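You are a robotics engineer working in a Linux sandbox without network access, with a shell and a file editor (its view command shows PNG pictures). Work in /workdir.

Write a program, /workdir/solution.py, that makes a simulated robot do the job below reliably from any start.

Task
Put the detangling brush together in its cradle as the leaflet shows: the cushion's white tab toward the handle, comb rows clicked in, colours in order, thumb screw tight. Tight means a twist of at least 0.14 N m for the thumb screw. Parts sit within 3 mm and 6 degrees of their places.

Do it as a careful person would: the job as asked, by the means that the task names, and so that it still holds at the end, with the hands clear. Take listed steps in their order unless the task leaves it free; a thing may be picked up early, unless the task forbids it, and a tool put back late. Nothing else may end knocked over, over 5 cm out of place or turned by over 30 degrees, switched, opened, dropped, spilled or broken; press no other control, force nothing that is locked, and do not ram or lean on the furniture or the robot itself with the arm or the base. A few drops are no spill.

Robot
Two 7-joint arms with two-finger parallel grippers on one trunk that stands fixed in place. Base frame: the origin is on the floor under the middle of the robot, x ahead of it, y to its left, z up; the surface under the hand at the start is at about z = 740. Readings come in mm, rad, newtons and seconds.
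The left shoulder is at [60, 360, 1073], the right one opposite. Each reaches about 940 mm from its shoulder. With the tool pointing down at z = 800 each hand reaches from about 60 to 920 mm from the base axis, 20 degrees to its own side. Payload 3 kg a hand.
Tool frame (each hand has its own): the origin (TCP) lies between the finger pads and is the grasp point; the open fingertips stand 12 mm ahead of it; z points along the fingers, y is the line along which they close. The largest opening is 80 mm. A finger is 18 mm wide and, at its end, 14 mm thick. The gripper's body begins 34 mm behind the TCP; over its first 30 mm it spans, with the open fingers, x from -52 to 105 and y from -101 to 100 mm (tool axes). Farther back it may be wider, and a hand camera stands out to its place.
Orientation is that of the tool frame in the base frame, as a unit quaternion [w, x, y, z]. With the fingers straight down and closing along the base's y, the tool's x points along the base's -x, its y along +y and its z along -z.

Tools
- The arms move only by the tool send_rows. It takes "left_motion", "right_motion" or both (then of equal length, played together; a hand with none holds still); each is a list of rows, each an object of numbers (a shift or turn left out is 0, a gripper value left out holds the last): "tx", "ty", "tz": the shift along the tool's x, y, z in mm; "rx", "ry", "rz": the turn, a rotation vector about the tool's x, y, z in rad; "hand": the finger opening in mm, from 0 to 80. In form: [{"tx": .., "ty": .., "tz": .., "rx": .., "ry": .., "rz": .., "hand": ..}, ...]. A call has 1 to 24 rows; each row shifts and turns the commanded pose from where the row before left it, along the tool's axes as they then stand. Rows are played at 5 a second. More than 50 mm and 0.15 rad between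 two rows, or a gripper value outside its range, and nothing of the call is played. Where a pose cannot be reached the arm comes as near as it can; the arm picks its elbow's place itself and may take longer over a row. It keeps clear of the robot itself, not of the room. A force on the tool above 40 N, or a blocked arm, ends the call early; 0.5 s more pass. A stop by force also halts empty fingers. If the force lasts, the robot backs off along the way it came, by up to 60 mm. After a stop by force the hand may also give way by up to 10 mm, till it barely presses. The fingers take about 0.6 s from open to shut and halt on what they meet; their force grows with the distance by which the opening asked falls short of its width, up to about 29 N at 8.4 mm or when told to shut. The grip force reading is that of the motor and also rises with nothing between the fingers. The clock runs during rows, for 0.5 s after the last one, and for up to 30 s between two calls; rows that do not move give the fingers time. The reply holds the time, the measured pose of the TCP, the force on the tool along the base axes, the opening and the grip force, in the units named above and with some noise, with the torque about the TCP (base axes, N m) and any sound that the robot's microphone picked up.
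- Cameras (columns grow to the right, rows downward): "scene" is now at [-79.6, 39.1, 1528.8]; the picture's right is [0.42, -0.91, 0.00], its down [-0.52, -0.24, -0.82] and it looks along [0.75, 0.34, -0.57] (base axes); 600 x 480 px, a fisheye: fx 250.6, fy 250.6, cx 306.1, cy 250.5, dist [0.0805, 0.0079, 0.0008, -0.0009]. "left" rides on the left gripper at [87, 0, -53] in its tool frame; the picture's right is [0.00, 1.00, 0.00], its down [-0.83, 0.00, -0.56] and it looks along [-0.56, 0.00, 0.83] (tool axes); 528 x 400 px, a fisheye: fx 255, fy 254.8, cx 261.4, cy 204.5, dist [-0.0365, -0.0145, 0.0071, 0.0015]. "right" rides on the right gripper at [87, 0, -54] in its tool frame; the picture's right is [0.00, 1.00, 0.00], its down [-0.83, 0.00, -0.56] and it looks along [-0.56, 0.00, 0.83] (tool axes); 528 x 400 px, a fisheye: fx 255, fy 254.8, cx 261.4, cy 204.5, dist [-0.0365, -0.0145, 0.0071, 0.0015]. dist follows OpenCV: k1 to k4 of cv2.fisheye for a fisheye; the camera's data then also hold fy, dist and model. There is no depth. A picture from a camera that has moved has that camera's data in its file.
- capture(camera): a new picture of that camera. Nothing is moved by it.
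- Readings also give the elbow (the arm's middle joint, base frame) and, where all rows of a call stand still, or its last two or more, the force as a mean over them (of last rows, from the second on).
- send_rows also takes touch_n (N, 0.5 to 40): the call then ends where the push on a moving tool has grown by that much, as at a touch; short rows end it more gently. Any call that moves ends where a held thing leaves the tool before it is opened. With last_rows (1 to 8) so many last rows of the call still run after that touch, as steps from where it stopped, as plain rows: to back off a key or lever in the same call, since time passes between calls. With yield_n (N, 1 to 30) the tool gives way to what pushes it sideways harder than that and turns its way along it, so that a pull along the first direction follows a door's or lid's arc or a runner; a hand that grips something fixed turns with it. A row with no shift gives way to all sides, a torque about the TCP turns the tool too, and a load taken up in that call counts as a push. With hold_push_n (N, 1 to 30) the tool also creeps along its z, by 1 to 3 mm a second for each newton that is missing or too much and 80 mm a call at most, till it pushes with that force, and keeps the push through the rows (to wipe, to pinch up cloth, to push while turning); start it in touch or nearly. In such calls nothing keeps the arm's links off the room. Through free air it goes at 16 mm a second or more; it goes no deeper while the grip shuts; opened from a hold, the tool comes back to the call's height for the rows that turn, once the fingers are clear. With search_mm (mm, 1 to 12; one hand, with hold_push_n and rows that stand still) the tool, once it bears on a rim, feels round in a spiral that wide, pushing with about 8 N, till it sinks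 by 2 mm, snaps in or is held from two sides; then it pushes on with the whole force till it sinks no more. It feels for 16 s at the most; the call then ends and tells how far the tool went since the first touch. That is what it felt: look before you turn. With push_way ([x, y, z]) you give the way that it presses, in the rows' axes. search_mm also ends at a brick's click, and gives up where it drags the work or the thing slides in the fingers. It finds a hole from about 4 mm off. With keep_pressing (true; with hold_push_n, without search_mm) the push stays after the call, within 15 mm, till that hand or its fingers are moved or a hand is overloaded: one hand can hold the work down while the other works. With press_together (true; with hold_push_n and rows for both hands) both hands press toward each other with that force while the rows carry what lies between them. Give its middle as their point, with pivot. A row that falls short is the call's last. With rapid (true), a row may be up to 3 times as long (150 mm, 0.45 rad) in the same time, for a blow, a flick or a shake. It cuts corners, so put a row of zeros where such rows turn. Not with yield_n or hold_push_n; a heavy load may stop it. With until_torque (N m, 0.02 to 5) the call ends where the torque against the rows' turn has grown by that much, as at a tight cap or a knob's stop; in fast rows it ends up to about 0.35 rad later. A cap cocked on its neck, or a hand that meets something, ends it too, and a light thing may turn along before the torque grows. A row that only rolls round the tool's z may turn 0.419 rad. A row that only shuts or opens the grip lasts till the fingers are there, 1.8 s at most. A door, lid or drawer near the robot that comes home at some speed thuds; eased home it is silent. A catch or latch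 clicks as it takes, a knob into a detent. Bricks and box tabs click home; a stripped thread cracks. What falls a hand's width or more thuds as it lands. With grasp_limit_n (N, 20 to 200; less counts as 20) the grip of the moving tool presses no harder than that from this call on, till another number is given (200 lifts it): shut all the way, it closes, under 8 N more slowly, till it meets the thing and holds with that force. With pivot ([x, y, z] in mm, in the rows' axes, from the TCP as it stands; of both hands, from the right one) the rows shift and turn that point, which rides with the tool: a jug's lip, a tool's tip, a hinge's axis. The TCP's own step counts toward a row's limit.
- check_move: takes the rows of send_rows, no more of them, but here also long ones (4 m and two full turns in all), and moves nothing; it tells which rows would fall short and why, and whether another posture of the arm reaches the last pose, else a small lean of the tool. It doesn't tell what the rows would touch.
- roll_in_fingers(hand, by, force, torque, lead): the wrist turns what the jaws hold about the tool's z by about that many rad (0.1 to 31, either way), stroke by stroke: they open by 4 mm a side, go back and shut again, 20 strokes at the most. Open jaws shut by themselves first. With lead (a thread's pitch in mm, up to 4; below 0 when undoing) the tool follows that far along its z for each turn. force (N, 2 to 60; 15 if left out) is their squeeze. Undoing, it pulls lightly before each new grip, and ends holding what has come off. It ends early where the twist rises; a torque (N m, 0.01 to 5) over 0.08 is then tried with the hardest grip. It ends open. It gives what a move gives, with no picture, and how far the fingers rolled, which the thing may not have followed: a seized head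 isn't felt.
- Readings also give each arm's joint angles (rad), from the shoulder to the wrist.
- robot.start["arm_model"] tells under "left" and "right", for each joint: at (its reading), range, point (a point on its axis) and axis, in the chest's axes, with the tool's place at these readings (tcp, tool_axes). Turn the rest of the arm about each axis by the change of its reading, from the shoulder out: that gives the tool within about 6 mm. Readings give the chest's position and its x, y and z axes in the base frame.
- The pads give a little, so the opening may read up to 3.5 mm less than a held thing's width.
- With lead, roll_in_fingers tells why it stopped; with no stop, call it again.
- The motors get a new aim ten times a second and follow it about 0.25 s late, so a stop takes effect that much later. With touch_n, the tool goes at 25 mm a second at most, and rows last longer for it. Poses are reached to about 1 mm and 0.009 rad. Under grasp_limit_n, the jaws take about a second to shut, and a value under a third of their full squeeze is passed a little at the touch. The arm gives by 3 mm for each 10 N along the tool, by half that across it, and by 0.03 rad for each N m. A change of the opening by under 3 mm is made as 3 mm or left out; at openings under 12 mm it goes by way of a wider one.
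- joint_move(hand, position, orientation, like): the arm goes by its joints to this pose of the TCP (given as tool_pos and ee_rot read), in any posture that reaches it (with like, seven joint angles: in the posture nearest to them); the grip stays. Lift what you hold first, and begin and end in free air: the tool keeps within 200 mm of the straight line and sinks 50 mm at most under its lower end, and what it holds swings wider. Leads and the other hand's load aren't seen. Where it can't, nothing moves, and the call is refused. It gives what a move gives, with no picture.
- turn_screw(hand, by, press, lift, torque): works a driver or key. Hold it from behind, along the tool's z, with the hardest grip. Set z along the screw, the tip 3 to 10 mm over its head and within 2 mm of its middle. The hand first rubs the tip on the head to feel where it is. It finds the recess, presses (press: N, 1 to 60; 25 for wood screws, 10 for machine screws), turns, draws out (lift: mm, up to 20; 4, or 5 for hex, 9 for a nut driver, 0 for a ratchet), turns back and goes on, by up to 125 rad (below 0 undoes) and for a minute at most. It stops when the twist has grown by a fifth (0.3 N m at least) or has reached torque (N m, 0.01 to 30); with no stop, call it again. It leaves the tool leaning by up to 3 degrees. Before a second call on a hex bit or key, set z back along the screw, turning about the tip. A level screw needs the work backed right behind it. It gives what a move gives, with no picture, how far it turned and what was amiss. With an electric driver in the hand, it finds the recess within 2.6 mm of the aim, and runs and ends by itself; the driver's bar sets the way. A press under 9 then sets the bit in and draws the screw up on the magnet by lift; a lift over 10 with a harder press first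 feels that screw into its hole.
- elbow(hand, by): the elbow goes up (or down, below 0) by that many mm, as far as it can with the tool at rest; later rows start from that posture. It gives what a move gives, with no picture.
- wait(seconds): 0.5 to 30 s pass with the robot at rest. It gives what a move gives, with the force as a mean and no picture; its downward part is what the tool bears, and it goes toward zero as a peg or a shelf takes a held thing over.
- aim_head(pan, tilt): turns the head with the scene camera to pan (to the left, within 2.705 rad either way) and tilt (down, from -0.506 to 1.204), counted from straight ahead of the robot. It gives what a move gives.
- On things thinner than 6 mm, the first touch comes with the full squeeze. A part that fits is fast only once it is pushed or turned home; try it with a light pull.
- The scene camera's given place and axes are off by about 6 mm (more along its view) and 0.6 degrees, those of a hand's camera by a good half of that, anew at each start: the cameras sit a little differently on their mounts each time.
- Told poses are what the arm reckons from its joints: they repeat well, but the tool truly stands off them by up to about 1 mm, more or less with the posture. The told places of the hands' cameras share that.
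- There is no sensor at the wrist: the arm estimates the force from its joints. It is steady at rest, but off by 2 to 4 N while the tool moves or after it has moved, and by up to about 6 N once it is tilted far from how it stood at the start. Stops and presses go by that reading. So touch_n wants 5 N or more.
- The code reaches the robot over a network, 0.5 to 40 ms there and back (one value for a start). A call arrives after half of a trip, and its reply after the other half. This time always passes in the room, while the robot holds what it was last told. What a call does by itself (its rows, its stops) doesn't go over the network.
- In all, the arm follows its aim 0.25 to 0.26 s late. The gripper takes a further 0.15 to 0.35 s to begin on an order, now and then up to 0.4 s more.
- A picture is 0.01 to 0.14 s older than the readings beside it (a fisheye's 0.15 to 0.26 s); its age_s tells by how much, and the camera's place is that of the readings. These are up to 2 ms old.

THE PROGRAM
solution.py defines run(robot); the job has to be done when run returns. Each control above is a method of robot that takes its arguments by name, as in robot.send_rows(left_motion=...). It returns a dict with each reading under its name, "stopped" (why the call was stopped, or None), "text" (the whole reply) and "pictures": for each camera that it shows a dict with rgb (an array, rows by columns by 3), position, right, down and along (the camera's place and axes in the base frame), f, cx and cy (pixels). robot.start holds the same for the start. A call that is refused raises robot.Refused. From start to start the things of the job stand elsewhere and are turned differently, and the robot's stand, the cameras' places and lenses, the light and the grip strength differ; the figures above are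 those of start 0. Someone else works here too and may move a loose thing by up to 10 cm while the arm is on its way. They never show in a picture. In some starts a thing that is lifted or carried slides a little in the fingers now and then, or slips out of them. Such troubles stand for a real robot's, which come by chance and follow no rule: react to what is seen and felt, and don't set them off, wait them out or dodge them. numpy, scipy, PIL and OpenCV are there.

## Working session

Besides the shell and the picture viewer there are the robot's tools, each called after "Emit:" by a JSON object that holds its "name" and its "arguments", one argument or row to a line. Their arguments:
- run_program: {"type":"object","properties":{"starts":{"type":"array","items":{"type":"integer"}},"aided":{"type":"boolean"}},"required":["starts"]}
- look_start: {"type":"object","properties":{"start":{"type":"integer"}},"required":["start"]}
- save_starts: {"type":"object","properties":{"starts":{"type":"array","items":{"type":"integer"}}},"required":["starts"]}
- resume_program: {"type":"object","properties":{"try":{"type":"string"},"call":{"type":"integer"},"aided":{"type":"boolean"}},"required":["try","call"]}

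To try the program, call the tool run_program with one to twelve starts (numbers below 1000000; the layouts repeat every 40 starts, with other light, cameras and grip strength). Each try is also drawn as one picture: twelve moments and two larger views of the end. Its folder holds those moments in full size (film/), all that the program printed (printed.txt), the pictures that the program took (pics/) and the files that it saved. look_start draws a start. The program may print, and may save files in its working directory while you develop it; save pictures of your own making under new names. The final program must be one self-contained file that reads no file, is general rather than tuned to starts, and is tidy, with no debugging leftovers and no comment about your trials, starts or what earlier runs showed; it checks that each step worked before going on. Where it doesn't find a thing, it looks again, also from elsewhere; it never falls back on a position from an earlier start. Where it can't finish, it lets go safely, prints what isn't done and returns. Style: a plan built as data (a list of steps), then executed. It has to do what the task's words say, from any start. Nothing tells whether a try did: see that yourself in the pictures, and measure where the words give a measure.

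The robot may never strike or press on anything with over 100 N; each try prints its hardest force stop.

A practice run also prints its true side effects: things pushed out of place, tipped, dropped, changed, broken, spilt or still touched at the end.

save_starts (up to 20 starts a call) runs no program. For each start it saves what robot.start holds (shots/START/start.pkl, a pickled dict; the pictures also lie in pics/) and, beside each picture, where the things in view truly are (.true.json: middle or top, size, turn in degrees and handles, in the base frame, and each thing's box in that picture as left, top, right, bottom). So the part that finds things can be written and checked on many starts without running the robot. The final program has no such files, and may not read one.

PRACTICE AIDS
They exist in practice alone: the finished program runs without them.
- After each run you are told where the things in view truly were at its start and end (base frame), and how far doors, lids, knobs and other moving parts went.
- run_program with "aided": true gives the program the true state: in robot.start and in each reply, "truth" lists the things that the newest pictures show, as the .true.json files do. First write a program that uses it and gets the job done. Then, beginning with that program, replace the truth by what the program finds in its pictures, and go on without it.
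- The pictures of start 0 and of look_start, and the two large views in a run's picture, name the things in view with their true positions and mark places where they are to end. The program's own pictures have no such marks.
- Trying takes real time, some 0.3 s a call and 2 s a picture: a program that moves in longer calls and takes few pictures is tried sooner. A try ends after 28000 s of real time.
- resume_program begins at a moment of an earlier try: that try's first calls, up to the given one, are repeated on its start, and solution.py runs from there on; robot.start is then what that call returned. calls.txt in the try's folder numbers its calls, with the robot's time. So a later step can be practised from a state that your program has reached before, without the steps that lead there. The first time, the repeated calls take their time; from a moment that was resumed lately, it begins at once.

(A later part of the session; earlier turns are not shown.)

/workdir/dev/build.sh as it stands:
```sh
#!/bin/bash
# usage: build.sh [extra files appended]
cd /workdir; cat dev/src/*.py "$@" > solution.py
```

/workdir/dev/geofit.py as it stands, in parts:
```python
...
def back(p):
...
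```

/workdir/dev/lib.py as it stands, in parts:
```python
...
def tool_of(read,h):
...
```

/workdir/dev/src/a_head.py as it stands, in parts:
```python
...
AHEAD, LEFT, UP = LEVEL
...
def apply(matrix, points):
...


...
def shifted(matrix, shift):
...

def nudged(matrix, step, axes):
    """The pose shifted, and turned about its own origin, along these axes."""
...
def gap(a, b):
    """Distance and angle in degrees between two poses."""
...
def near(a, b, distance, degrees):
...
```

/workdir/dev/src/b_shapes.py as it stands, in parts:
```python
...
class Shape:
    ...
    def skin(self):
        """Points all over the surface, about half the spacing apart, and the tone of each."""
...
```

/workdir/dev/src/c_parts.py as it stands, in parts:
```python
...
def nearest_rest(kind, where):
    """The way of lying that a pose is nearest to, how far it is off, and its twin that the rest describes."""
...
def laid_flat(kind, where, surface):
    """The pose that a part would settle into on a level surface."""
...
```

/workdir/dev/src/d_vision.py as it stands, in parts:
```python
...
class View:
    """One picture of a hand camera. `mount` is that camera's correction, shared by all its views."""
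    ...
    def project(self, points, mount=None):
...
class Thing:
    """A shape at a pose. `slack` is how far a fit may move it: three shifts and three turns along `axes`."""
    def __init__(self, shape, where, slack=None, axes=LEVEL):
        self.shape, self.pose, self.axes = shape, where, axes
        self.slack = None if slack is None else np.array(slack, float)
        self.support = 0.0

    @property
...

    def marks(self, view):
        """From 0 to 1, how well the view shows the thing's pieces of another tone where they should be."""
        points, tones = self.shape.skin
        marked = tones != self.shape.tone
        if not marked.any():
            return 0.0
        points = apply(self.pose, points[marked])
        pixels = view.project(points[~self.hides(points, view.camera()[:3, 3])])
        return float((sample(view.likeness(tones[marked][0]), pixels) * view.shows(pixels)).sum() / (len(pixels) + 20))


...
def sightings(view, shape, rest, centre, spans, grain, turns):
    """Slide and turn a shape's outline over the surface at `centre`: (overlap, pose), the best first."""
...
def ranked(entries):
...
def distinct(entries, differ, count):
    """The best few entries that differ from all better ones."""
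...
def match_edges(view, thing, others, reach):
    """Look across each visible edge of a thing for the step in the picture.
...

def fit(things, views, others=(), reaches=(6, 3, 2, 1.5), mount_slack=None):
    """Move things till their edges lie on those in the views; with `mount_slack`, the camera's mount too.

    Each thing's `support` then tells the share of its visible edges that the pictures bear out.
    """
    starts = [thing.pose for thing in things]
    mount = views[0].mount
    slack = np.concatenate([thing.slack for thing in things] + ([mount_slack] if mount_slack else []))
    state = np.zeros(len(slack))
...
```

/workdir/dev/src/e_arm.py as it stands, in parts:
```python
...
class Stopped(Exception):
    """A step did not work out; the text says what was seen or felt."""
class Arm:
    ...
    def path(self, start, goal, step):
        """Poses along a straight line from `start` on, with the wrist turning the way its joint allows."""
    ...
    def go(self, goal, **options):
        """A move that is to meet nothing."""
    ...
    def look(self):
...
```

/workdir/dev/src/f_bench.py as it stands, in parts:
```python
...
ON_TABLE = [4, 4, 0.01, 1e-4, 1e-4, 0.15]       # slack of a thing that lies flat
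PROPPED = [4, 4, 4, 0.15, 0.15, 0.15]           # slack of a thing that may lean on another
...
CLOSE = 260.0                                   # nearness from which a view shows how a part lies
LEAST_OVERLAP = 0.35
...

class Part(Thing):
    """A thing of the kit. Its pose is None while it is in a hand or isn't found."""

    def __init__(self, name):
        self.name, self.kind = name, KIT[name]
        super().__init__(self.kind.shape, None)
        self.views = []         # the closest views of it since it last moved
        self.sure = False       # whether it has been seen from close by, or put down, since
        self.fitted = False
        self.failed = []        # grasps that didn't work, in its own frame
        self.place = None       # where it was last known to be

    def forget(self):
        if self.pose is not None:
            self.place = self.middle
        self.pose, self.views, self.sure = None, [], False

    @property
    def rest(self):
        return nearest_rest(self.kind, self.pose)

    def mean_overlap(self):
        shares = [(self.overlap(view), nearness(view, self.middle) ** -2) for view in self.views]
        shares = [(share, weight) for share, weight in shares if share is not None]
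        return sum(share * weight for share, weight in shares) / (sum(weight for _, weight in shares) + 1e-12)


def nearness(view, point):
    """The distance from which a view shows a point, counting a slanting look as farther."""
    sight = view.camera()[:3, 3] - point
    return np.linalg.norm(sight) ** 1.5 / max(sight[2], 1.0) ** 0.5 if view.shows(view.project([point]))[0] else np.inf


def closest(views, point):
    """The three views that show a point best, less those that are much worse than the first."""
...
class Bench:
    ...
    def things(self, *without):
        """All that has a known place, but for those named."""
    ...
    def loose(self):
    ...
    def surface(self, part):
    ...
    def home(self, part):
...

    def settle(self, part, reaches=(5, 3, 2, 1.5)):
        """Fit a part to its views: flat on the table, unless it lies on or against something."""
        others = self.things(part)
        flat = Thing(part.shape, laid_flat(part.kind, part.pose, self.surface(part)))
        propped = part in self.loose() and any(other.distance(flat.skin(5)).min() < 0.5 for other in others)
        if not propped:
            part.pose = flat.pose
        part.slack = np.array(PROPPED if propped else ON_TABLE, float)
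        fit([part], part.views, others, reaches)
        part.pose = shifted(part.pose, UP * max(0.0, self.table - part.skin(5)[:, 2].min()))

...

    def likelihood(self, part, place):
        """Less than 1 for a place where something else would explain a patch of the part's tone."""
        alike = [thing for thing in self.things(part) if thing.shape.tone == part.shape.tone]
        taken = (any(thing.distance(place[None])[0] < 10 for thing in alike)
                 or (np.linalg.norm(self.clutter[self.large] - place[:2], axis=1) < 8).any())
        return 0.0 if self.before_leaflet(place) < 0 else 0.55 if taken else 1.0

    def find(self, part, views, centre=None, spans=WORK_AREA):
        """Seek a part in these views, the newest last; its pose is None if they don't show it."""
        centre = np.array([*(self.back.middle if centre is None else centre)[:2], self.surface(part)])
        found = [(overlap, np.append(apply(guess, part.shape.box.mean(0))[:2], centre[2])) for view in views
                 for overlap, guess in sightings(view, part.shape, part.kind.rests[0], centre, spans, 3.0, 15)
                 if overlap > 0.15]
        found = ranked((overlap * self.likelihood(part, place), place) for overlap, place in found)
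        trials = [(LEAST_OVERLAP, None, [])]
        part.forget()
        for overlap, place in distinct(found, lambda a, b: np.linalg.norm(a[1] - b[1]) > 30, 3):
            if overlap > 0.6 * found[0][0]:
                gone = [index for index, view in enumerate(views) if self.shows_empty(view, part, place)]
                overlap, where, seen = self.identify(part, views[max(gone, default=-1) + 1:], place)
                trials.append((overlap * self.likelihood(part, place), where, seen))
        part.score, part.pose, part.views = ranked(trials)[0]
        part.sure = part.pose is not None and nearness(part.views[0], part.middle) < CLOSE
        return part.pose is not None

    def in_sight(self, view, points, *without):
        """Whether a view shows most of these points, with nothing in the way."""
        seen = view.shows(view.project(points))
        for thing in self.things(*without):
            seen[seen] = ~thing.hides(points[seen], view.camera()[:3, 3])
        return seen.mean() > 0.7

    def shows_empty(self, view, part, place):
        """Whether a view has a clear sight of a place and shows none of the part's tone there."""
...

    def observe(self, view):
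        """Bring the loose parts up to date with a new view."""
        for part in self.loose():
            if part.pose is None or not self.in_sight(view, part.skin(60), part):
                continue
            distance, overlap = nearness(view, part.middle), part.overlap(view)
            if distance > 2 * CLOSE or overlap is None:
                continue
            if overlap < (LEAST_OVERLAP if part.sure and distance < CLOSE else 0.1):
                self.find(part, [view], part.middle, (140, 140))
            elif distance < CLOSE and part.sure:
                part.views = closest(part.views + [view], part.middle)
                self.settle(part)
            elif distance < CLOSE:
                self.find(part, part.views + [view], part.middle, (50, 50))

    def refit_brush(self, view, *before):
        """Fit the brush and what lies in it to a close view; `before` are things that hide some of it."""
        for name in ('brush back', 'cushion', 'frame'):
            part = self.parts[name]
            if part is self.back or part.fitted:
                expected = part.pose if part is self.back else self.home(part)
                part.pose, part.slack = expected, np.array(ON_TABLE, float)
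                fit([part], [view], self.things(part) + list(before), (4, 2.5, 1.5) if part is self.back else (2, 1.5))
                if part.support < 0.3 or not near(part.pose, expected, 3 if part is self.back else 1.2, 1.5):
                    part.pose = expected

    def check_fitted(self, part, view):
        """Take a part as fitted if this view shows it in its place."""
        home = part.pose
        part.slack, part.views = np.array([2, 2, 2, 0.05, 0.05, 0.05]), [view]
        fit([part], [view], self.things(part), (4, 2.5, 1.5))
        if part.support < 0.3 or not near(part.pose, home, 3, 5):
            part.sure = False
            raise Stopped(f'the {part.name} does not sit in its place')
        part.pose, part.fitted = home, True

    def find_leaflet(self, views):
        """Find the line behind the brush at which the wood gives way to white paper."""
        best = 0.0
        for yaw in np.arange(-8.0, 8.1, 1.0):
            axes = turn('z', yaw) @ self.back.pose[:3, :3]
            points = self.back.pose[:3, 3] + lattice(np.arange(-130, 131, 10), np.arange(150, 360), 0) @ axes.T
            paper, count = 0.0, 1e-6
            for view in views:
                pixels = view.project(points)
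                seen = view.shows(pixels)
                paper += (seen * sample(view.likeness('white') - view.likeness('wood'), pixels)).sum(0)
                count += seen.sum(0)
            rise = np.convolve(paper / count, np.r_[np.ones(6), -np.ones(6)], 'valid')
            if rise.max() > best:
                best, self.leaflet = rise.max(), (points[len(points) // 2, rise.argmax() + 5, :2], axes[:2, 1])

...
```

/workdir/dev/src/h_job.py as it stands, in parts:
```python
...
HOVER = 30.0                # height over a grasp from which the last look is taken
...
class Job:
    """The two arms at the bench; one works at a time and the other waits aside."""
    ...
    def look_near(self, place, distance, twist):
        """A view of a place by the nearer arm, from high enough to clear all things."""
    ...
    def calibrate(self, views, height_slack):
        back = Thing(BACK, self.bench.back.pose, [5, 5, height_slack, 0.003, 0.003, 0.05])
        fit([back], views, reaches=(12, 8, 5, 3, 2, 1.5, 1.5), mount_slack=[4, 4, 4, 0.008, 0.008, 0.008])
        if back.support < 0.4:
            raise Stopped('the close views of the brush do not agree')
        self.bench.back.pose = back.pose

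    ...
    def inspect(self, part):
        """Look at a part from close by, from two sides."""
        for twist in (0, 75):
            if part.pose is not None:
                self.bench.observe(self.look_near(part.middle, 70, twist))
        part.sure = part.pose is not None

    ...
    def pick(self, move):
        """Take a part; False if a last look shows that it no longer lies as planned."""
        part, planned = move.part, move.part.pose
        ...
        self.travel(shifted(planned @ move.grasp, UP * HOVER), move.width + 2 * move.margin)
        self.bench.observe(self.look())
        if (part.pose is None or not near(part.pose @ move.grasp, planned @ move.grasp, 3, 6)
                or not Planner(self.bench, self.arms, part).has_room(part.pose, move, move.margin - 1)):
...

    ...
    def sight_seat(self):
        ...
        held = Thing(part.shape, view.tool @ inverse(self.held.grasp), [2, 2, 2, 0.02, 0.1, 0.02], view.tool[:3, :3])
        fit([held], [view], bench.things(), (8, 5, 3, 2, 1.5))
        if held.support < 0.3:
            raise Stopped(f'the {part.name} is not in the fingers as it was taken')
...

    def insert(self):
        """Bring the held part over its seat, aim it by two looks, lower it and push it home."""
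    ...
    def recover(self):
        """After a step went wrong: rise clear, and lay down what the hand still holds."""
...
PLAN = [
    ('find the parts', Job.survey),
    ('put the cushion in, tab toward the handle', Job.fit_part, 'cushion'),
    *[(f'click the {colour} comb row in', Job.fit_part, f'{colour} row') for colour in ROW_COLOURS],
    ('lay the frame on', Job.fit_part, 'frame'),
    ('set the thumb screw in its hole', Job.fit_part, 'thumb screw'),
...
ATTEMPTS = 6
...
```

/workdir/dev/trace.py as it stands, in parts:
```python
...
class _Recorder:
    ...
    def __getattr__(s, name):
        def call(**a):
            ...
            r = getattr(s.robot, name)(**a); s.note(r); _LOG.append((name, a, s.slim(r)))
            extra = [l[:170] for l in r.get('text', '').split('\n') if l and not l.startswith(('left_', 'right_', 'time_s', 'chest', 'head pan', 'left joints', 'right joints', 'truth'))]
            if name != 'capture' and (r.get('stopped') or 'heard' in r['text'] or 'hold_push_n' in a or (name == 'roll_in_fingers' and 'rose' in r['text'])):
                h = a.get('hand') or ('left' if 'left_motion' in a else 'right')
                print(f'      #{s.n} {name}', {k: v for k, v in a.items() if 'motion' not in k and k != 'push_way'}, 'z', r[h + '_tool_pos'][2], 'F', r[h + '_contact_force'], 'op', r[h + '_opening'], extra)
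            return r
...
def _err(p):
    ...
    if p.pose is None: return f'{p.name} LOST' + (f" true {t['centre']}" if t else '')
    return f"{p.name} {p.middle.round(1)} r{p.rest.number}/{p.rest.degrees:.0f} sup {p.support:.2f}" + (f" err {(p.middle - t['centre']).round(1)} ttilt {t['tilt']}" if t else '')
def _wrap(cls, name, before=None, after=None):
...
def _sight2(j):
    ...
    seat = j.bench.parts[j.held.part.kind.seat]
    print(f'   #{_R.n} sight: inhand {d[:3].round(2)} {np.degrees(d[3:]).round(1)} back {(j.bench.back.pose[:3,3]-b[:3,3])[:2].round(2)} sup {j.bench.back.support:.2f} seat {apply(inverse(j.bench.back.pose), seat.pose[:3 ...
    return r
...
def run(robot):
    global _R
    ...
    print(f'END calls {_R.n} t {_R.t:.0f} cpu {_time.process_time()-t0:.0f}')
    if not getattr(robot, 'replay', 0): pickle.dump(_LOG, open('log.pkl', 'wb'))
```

```bash
cd /workdir; ls runs/017_start0; head -62 runs/017_start0/printed.txt | cut -c1-220; cat > dev/replay.py <<'E'
"""replay a logged run offline: R=load(dir); views by call number"""
import sys; sys.path.insert(0,'/workdir/dev')
from lib import *
np.set_printoptions(suppress=True,linewidth=200)
def load(d):
    d=d if '/' in d else glob.glob(f'/workdir/runs/{d}')[0]
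    L=pickle.load(open(d+'/log.pkl','rb'))
    class Robot:
        replay=1
        class Refused(Exception): pass
        class Over(BaseException): pass
        def __init__(s): s.n=0; s.log=L; s.dir=d; s.start=s.full(0); s.stop=10**9
        def full(s,n):
            r=dict(L[n][2]); r['pictures']={k:dict(v,rgb=cv2.imread(f'{d}/pics/{n:03d}_{k}.png')[...,::-1].copy()) for k,v in r['pictures'].items()}; return r
        def view(s,n,mount=None):
            r=s.full(n); cam=L[n][1]['camera']; return View(r['pictures'][cam],tool_of(r,cam),r[cam+'_opening'],np.zeros(6) if mount is None else mount)
        def __getattr__(s,name):
            def call(**a):
                s.n+=1
                if s.n>=min(len(L),s.stop+1) or L[s.n][0]!=name: raise s.Over(f'at {s.n}: {name}')
                return s.full(s.n)
            return call
    return Robot()
def upto(d,n):
    """the Job as it stood when call n had been answered and the next call was asked for"""
    R=load(d); R.stop=n; J=Job(R)
    try:
        for words,action,*a in PLAN:
            for _ in range(ATTEMPTS):
                try: action(J,*a); break
                except Stopped as e: print('  ',R.n,words,e); J.recover()
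    except R.Over as e: print('replay ended',e)
    return J,R
E
```

```text
calls.txt
film
film.png
pics
printed.txt
solution.py
      #62 send_rows {'touch_n': 6.0} z 769.1 F [-0.4, -0.4, 0.0] op 0.0 ["stopped in row 11 (right hand): the force on the tool changed by as much as was asked; the commanded pose now lies on the row's line, as far along
   #63 survey -> table 740.10 back [590.7 -31.3 740.1] mounts [array([-1.4, -1.1,  1.8]), array([0.7, 4.8, 4.1])]
     cushion [453.1 117.8 746.3] r0/0 sup 0.77 err [ 0.1 -0.2  0.3] ttilt 0
     red row [777.3 -84.9 744.2] r0/0 sup 0.38 err [-0.7  2.1  0.2] ttilt 90
     orange row [763.7 172.7 744.2] r0/0 sup 0.44 err [-0.3 -1.3  0.2] ttilt 90
     yellow row [663.5 178.2 744.2] r0/0 sup 0.40 err [-0.5  1.2  0.2] ttilt 90
     green row [ 754.9 -261.2  744.2] r0/0 sup 0.33 err [-0.1  1.8  0.2] ttilt 90
     blue row [663.  -34.6 756.4] r1/0 sup 0.15 err [-0.  -1.6 12.4] ttilt 90
     frame [675.7  87.8 744.1] r0/0 sup 0.15 err [ 0.7 -0.2  0.1] ttilt 0
     thumb screw [ 770.5 -192.4  750.7] r0/0 sup 0.41 err [ 3.5 -2.4 -0.3] ttilt 90
   #71 inspect -> cushion [452.7 116.9 746.3] r0/0 sup 0.80 err [-0.3 -1.1  0.3] ttilt 0
#71 t110 pick fit right w41 m5.0 lean 0 cushion [452.7 116.9 746.3] r0/0 sup 0.80 err [-0.3 -1.1  0.3] ttilt 0
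   #80 pick -> op 38.4
   #84 sight: inhand [2.77 0.5  0.94] [ 0.6 -0.7 -0.8] back [0.36 0.26] sup 0.94 seat [0. 0.] sup 0.94 homez 776.4
   #88 sight: inhand [-0.54  0.48 -0.72] [-0.1  0.3  0.1] back [-0.29  0.24] sup 0.88 seat [-0.  0.] sup 0.88 homez 775.7
      #91 send_rows {'hold_push_n': 10.0} z 775.4 F [-1.8, -1.8, 10.1] op 38.4 []
   #95 check_fitted -> cushion [590.7 -33.2 763.2] r0/0 sup 0.93 err [-1.3  0.8  0.2] ttilt 0
   #101 inspect -> red row [778.1 -86.7 744.2] r0/0 sup 0.89 err [0.1 0.3 0.2] ttilt 90
#101 t156 pick shift right w32.5 m5.0 lean 0 red row [778.1 -86.7 744.2] r0/0 sup 0.89 err [0.1 0.3 0.2] ttilt 90
   #109 pick -> op 32.3
      #114 send_rows {'touch_n': 6.0} z 753.2 F [-1.5, 0.9, 1.0] op 32.3 ["stopped in row 10 (right hand): the force on the tool changed by as much as was asked; the commanded pose now lies on the row's line, as far alon
#116 t180 pick tip right w36.5 m5.0 lean 51 red row [ 420.7 -160.8  744.2] r0/0 sup 0.85 err [-0.3  0.2  0.2] ttilt 90
   #125 pick -> op 36.2
      #130 send_rows {'touch_n': 6.0} z 759.1 F [0.1, 0.1, 1.0] op 36.2 ["stopped in row 9 (right hand): the force on the tool changed by as much as was asked; the commanded pose now lies on the row's line, as far along 
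#132 t204 pick fit right w36.5 m5.0 lean 0 red row [ 420.7 -160.8  756.4] r1/0 sup 0.94 err [-0.3  2.2 -0.6] ttilt 0
   #141 pick -> op 35.8
   #145 sight: inhand [-1.4  -0.51 -0.42] [-0.   2.2 -0.1] back [ 0.72 -0.34] sup 0.97 seat [-0.13  0.58] sup 0.89 homez 782.6
   #149 sight: inhand [ 0.15 -0.42  0.22] [-0.  -0.8 -0. ] back [-0.17  0.  ] sup 0.97 seat [-0.04  0.49] sup 0.87 homez 782.8
      #151 send_rows {'touch_n': 6.0} z 789.0 F [-1.6, 0.0, -0.3] op 35.8 ["stopped in row 10 (right hand): the force on the tool changed by as much as was asked; the commanded pose now lies on the row's line, as far alo
      #152 send_rows {'hold_push_n': 24.0, 'search_mm': 3} z 783.5 F [-0.6, 0.2, 2.9] op 35.8 ['the right tool went since the first touch: [-2.4, -0.5, -0.8]', 'heard: snap', 'stopped in row 5 (right hand): it sank and b
   #156 check_fitted -> red row [591.5   0.8 776.4] r1/0 sup 0.93 err [ 0.5  1.8 -0.6] ttilt 0
   #167 inspect -> orange row [763.9 173.7 744.2] r0/0 sup 0.72 err [-0.1 -0.3  0.2] ttilt 90
#167 t259 pick shift left w32.5 m5.0 lean 0 orange row [763.9 173.7 744.2] r0/0 sup 0.72 err [-0.1 -0.3  0.2] ttilt 90
   #176 pick -> op 32.3
#183 t292 pick tip right w36.5 m5.0 lean 51 orange row [ 421.3 -161.2  744.2] r0/0 sup 0.64 err [-0.7  0.8  0.2] ttilt 90
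   #192 pick -> op 36.2
      #197 send_rows {'touch_n': 6.0} z 758.7 F [-0.2, -0.2, 0.8] op 36.2 ["stopped in row 10 (right hand): the force on the tool changed by as much as was asked; the commanded pose now lies on the row's line, as far alo
#199 t318 pick fit right w36.5 m5.0 lean 0 orange row [ 421.3 -161.2  756.4] r1/0 sup 0.99 err [-0.7  1.8 -0.6] ttilt 0
   #208 pick -> op 35.8
   #212 sight: inhand [-1.3  -0.44 -0.45] [-0.1  1.7  0.1] back [-0.4  -0.35] sup 0.91 seat [0.12 0.32] sup 0.79 homez 783.0
   #216 sight: inhand [0.59 0.36 0.11] [ 0.2 -0.4  0.2] back [-0.18 -0.03] sup 0.92 seat [0.08 0.17] sup 0.66 homez 783.1
      #218 send_rows {'touch_n': 6.0} z 785.0 F [0.8, -0.1, 0.1] op 35.8 ["stopped in row 16 (right hand): the force on the tool changed by as much as was asked; the commanded pose now lies on the row's line, as far alon
      #219 send_rows {'hold_push_n': 24.0} z 782.7 F [-3.1, -2.8, 23.4] op 35.8 ['heard: snap']
   #223 check_fitted -> orange row [590.5 -15.7 776.4] r1/0 sup 0.75 err [-1.5 -0.7 -0.6] ttilt 0
#223 t348 pick shift right w36.5 m5.0 lean 10 yellow row [670.  175.  744.2] r0/0 sup 0.57 err [ 6.  -2.   0.2] ttilt 90
      #231 send_rows {'touch_n': 6.0} z 761.8 F [0.8, -1.0, 1.9] op 44.8 ["stopped in row 6 (right hand): the force on the tool changed by as much as was asked; the commanded pose now lies on the row's line, as far along
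click the yellow comb row in: the fingers met something at the yellow row
#231 t359 recover op 44.8 held False
   #242 inspect -> yellow row [663.9 177.6 744.2] r0/0 sup 0.58 err [-0.1 -0.4  0.2] ttilt 90
#242 t378 pick shift left w36.5 m5.0 lean 0 yellow row [663.9 177.6 744.2] r0/0 sup 0.58 err [-0.1 -0.4  0.2] ttilt 90
   #250 pick -> op 36.2
#257 t408 pick tip right w36.5 m5.0 lean 51 yellow row [ 420.7 -161.5  744.2] r0/0 sup 0.69 err [-1.3 -0.5  0.2] ttilt 90
   #267 pick -> op 36.2
      #272 send_rows {'touch_n': 6.0} z 759.1 F [0.2, -0.2, 0.9] op 36.2 ["stopped in row 9 (right hand): the force on the tool changed by as much as was asked; the commanded pose now lies on the row's line, as far along
#274 t439 pick fit right w36.5 m5.0 lean 0 yellow row [ 420.7 -161.5  756.4] r1/0 sup 0.94 err [-0.3  1.5 -0.6] ttilt 0
   #283 pick -> op 35.8
   #287 sight: inhand [ 0.08 -0.4  -0.26] [ 0.1  1.  -0.1] back [0.57 0.77] sup 0.91 seat [-0.51  0.57] sup 0.79 homez 782.5
   #291 sight: inhand [ 0.68  0.23 -0.19] [-0.   0.  -0.1] back [0.12 0.07] sup 0.91 seat [-0.27  0.53] sup 0.77 homez 782.3
      #293 send_rows {'touch_n': 6.0} z 784.7 F [-0.6, -0.7, 1.1] op 35.8 ["stopped in row 16 (right hand): the force on the tool changed by as much as was asked; the commanded pose now lies on the row's line, as far alo
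      #294 send_rows {'hold_push_n': 24.0} z 783.1 F [-8.4, -4.4, 23.3] op 35.8 ['heard: snap']
   #298 check_fitted -> yellow row [591.8 -30.5 776.4] r1/0 sup 0.76 err [-0.2  0.5 -0.6] ttilt 0
   #306 inspect -> green row [ 754.9 -262.1  744.2] r0/0 sup 0.74 err [-0.1  0.9  0.2] ttilt 90
```

```bash
cd /workdir; cat > dev/ed.py <<'E'
P='/workdir/dev/src/'
import glob
def path(k): return glob.glob(P+k+'_*.py')[0] if len(k)==1 else k
def sub(k, old, new):
    p=path(k); s=open(p).read(); assert s.count(old)==1,(p,old,s.count(old)); open(p,'w').write(s.replace(old,new))
def cut(k, a, b, new):
    p=path(k); s=open(p).read(); assert s.count(a)==1,(p,a,s.count(a)); i=s.index(a); j=s.index(b,i) if b else len(s); open(p,'w').write(s[:i]+new+s[j:])
E
python - <<'E'
import sys; sys.path.insert(0,'dev')
from ed import *
# support as a method
sub('d','''        self.support = 0.0
''','')
sub('d','''    def marks(self, view):''','''    def support(self, view, others=()):
        """From 0 to 1, the share of the thing's visible edges that the view bears out."""
        points, _, found, weight = match_edges(view, self, others, 1.5)
        misses = np.linalg.norm(view.project(apply(self.pose, points)) - found, axis=1)
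        return float(((weight > 0.08) & (misses < 1.0)).sum() / max(len(points), 20))

    def marks(self, view):''')
cut('d','def fit(',None,'''def fit(thing, views, others=(), reaches=(5, 3, 2, 1.5), mount_slack=None):
    """Move a thing till its edges lie on those in the views; with `mount_slack`, the camera's mount too."""
    start, mount = thing.pose, views[0].mount
    slack = np.concatenate([thing.slack, mount_slack or []])
    state = np.concatenate([np.zeros(6), mount if mount_slack else []])
    probes = np.diag([0.01] * 3 + [1e-4] * 3)

    def misses(view, points, normals, found, step=0.0, shift=0.0):
        placed = apply(nudged(start, state[:6] + step, thing.axes), points)
        return ((view.project(placed, view.mount + shift) - found) * normals).sum(1)

    for reach in reaches:
        matches = [(view, *match_edges(view, thing, others, reach)) for view in views]
        for _ in range(3):
            matrix, vector = np.diag(slack ** -2.0), -state / slack ** 2
            for *match, weight in matches:
                miss = misses(*match)
                slopes = [(misses(*match, step=probe) - miss) / probe.sum() for probe in probes]
                if mount_slack:
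                    slopes += [(misses(*match, shift=probe) - miss) / probe.sum() for probe in probes]
                trusted = np.array(slopes) * weight / (1 + (miss / (0.4 * reach)) ** 2) ** 2
                matrix += trusted @ np.transpose(slopes)
                vector -= trusted @ miss
            state += np.linalg.solve(matrix, vector)
            if mount_slack:
                mount[:] = state[6:]
        thing.pose = nudged(start, state[:6], thing.axes)
    return thing
''')
cut('f','''
    def mean_overlap''','''

def nearness''','')
cut('f','    def settle(','    def likelihood','''    def settled(self, part, guess, views, reaches):
        """A guess at a part's pose fitted to views: flat on the table and, where it meets something, leaning too."""
        others = self.things(part)
        flat = fit(Thing(part.shape, laid_flat(part.kind, guess, self.surface(part)), ON_TABLE), views, others, reaches)
        depth = -min([other.distance(flat.skin(5)).min() for other in others] if part in self.loose() else [99])
        fits = [flat] if depth < 2 else []
        if depth > -0.5:
            leaning = fit(Thing(part.shape, guess, PROPPED), views, others, reaches)
            leaning.pose = shifted(leaning.pose, UP * max(0.0, self.table - leaning.skin(5)[:, 2].min()))
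            fits.append(leaning)
        return fits

    def identify(self, part, views, place, guesses=()):
        """The likeliest pose of a part near a place, by the first view and any others that agree with it."""
        view, others = views[0], self.things(part)
        close = nearness(view, place) < CLOSE
        span = np.ptp(part.shape.box, axis=0).max() / 2 + 30
        centre = np.array([*place[:2], self.surface(part)])
        found = ranked((overlap * (0.85 if number else 1.0), guess)
                       for number, rest in enumerate(part.kind.rests[:3 if close else 2])
                       for overlap, guess in sightings(view, part.shape, rest, centre, (span, span), span / 40, 6))
        found = distinct(found, lambda a, b: gap(a[1], b[1])[1] > 40, 5 if close else 2)
        guesses = [*guesses, *(guess for overlap, guess in found if overlap > max(0.2, 0.7 * found[0][0]))]

        def judged(thing, used):
            overlap = thing.overlap(view) or 0.0
            agreement = np.mean([thing.overlap(other) or 0.0 for other in used[1:]] or [0.4])
            rest = nearest_rest(part.kind, thing.pose)
            merit = (overlap + close * thing.support(view, others) + 0.5 * thing.marks(view) + 0.4 * agreement
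                     - 0.1 * (rest.number > 0) - 0.05 * (rest.degrees > 0.1))
            return Sighting(merit, overlap, rest.pose, used)

        trials = ranked(judged(thing, [view]) for guess in guesses
                        for thing in self.settled(part, guess, [view], (6, 4, 2.5, 1.5)))
        if len(views) > 1:
            trials += [judged(thing, views) for trial in trials[:4]
                       for thing in self.settled(part, trial.pose, views, (5, 3, 2, 1.5))]
        return ranked(trials + [NOT_SEEN])[0]

''')
cut('f','        trials = [(LEAST_OVERLAP','    def in_sight','''        trials = [(LEAST_OVERLAP, NOT_SEEN)]
        for overlap, place in distinct(found, lambda a, b: np.linalg.norm(a[1] - b[1]) > 30, 3):
            gone = [index for index, view in enumerate(views) if self.shows_empty(view, part, place)]
            since = closest(views[max(gone, default=-1) + 1:], place)
            if since and overlap > 0.6 * found[0][0]:
                sighting = self.identify(part, since, place)
                trials.append((sighting.overlap * self.likelihood(part, place), sighting))
        part.forget()
        _, _, part.pose, part.views = ranked(trials)[0][1]
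        return part.pose is not None

''')
cut('f','    def observe(','    def refit_brush','''    def observe(self, view, target=None):
        """Bring the loose parts up to date with a new view; it was aimed at the target."""
        for part in self.loose():
            if part.pose is None or part is not target and not self.in_sight(view, part.skin(60), part):
                continue
            distance, overlap = nearness(view, part.middle), part.overlap(view)
            if distance > 2 * CLOSE or overlap is None:
                continue
            best = min([nearness(other, part.middle) for other in part.views], default=0.0)
            if part is target or distance < min(CLOSE, 0.7 * best) or overlap < (0.3 if distance < CLOSE else 0.1):
                earlier = [other for other in closest(part.views + [view], part.middle) if other is not view]
                sighting = self.identify(part, [view] + earlier[:2], part.middle, [part.pose])
                if sighting.overlap < LEAST_OVERLAP:
                    self.find(part, [view], part.middle, (140, 140))
                else:
                    part.sure &= near(sighting.pose, part.rest.pose, 5, 360) or part is target
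                    part.pose, part.views = sighting.pose, sighting.views

''')
sub('f','''

class Part(Thing):''','''
Sighting = namedtuple('Sighting', 'merit overlap pose views')
NOT_SEEN = Sighting(0.0, 0.0, None, [])


class Part(Thing):''')
cut('f','    def refit_brush','    def find_leaflet','''    def refit_brush(self, view, *before):
        """Fit the brush and what lies in it to a close view; `before` are things that hide some of it."""
        for part in (self.back, self.parts['cushion'], self.parts['frame']):
            if part is self.back or part.fitted:
                part.pose, play, reaches = (part.pose, 3.0, (4, 2.5, 1.5)) if part is self.back else (self.home(part), 1.2, (2, 1.5))
                others = self.things(part) + list(before)
                seen = fit(Thing(part.shape, part.pose, ON_TABLE), [view], others, reaches)
                if seen.support(view, others) > 0.3 and near(seen.pose, part.pose, play, 1.5):
                    part.pose = seen.pose

    def check_fitted(self, part, view):
        """Take a part as fitted if this view shows it in its place."""
        others = self.things(part)
        seen = fit(Thing(part.shape, part.pose, [2, 2, 2, 0.05, 0.05, 0.05]), [view], others, (4, 2.5, 1.5))
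        if seen.support(view, others) < 0.3 or not near(seen.pose, part.pose, 3, 5):
            part.sure = False
            raise Stopped(f'the {part.name} does not sit in its place')
        part.fitted = True

''')
sub('h','''        fit([back], views, reaches=(12, 8, 5, 3, 2, 1.5, 1.5), mount_slack=[4, 4, 4, 0.008, 0.008, 0.008])
        if back.support < 0.4:''','''        fit(back, views, reaches=(12, 8, 5, 3, 2, 1.5, 1.5), mount_slack=[4, 4, 4, 0.008, 0.008, 0.008])
        if np.mean([back.support(view) for view in views]) < 0.4:''')
sub('h','''        fit([held], [view], bench.things(), (8, 5, 3, 2, 1.5))
        if held.support < 0.3:''','''        if fit(held, [view], bench.things(), (8, 5, 3, 2, 1.5)).support(view, bench.things()) < 0.3:''')
sub('h','self.look_near(part.middle, 70, twist))','self.look_near(part.middle, 70, twist), part)')
sub('h','''        self.bench.observe(self.look())
        if (part.pose''','''        self.bench.observe(self.look(), part)
        if (part.pose''')
sub('h','''        part.sure = False
        self.arm.go(shifted(tool, UP * (HOVER - 4)))''','''        part.sure, part.views = False, []
        self.arm.go(shifted(tool, UP * (HOVER - 4)))''')
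T='/workdir/dev/trace.py'
sub(T,"if not getattr(robot, 'replay', 0):","if getattr(robot, 'replay', 0) != 1:")
sub(T,"sup {p.support:.2f}\" +","\" + (f\"ov {p.overlap(p.views[0]) or 0:.2f} sup {p.support(p.views[0]):.2f} nv{len(p.views)}\" if p.views else '') +")
sub(T," sup {j.bench.back.support:.2f} seat"," seat")
sub(T," sup {seat.support:.2f} homez"," home {r[:2,3].round(1)} z")
sub(T,"extra = [l[:170]","extra = [l.replace('the force on the tool changed by as much as was asked','TOUCH').split('; the commanded pose')[0][:200]")
sub(T,"'z', r[h + '_tool_pos'][2]","r[h + '_tool_pos']")
E
dev/build.sh dev/trace.py; python -c "import solution"
```

```text
(no output)
```

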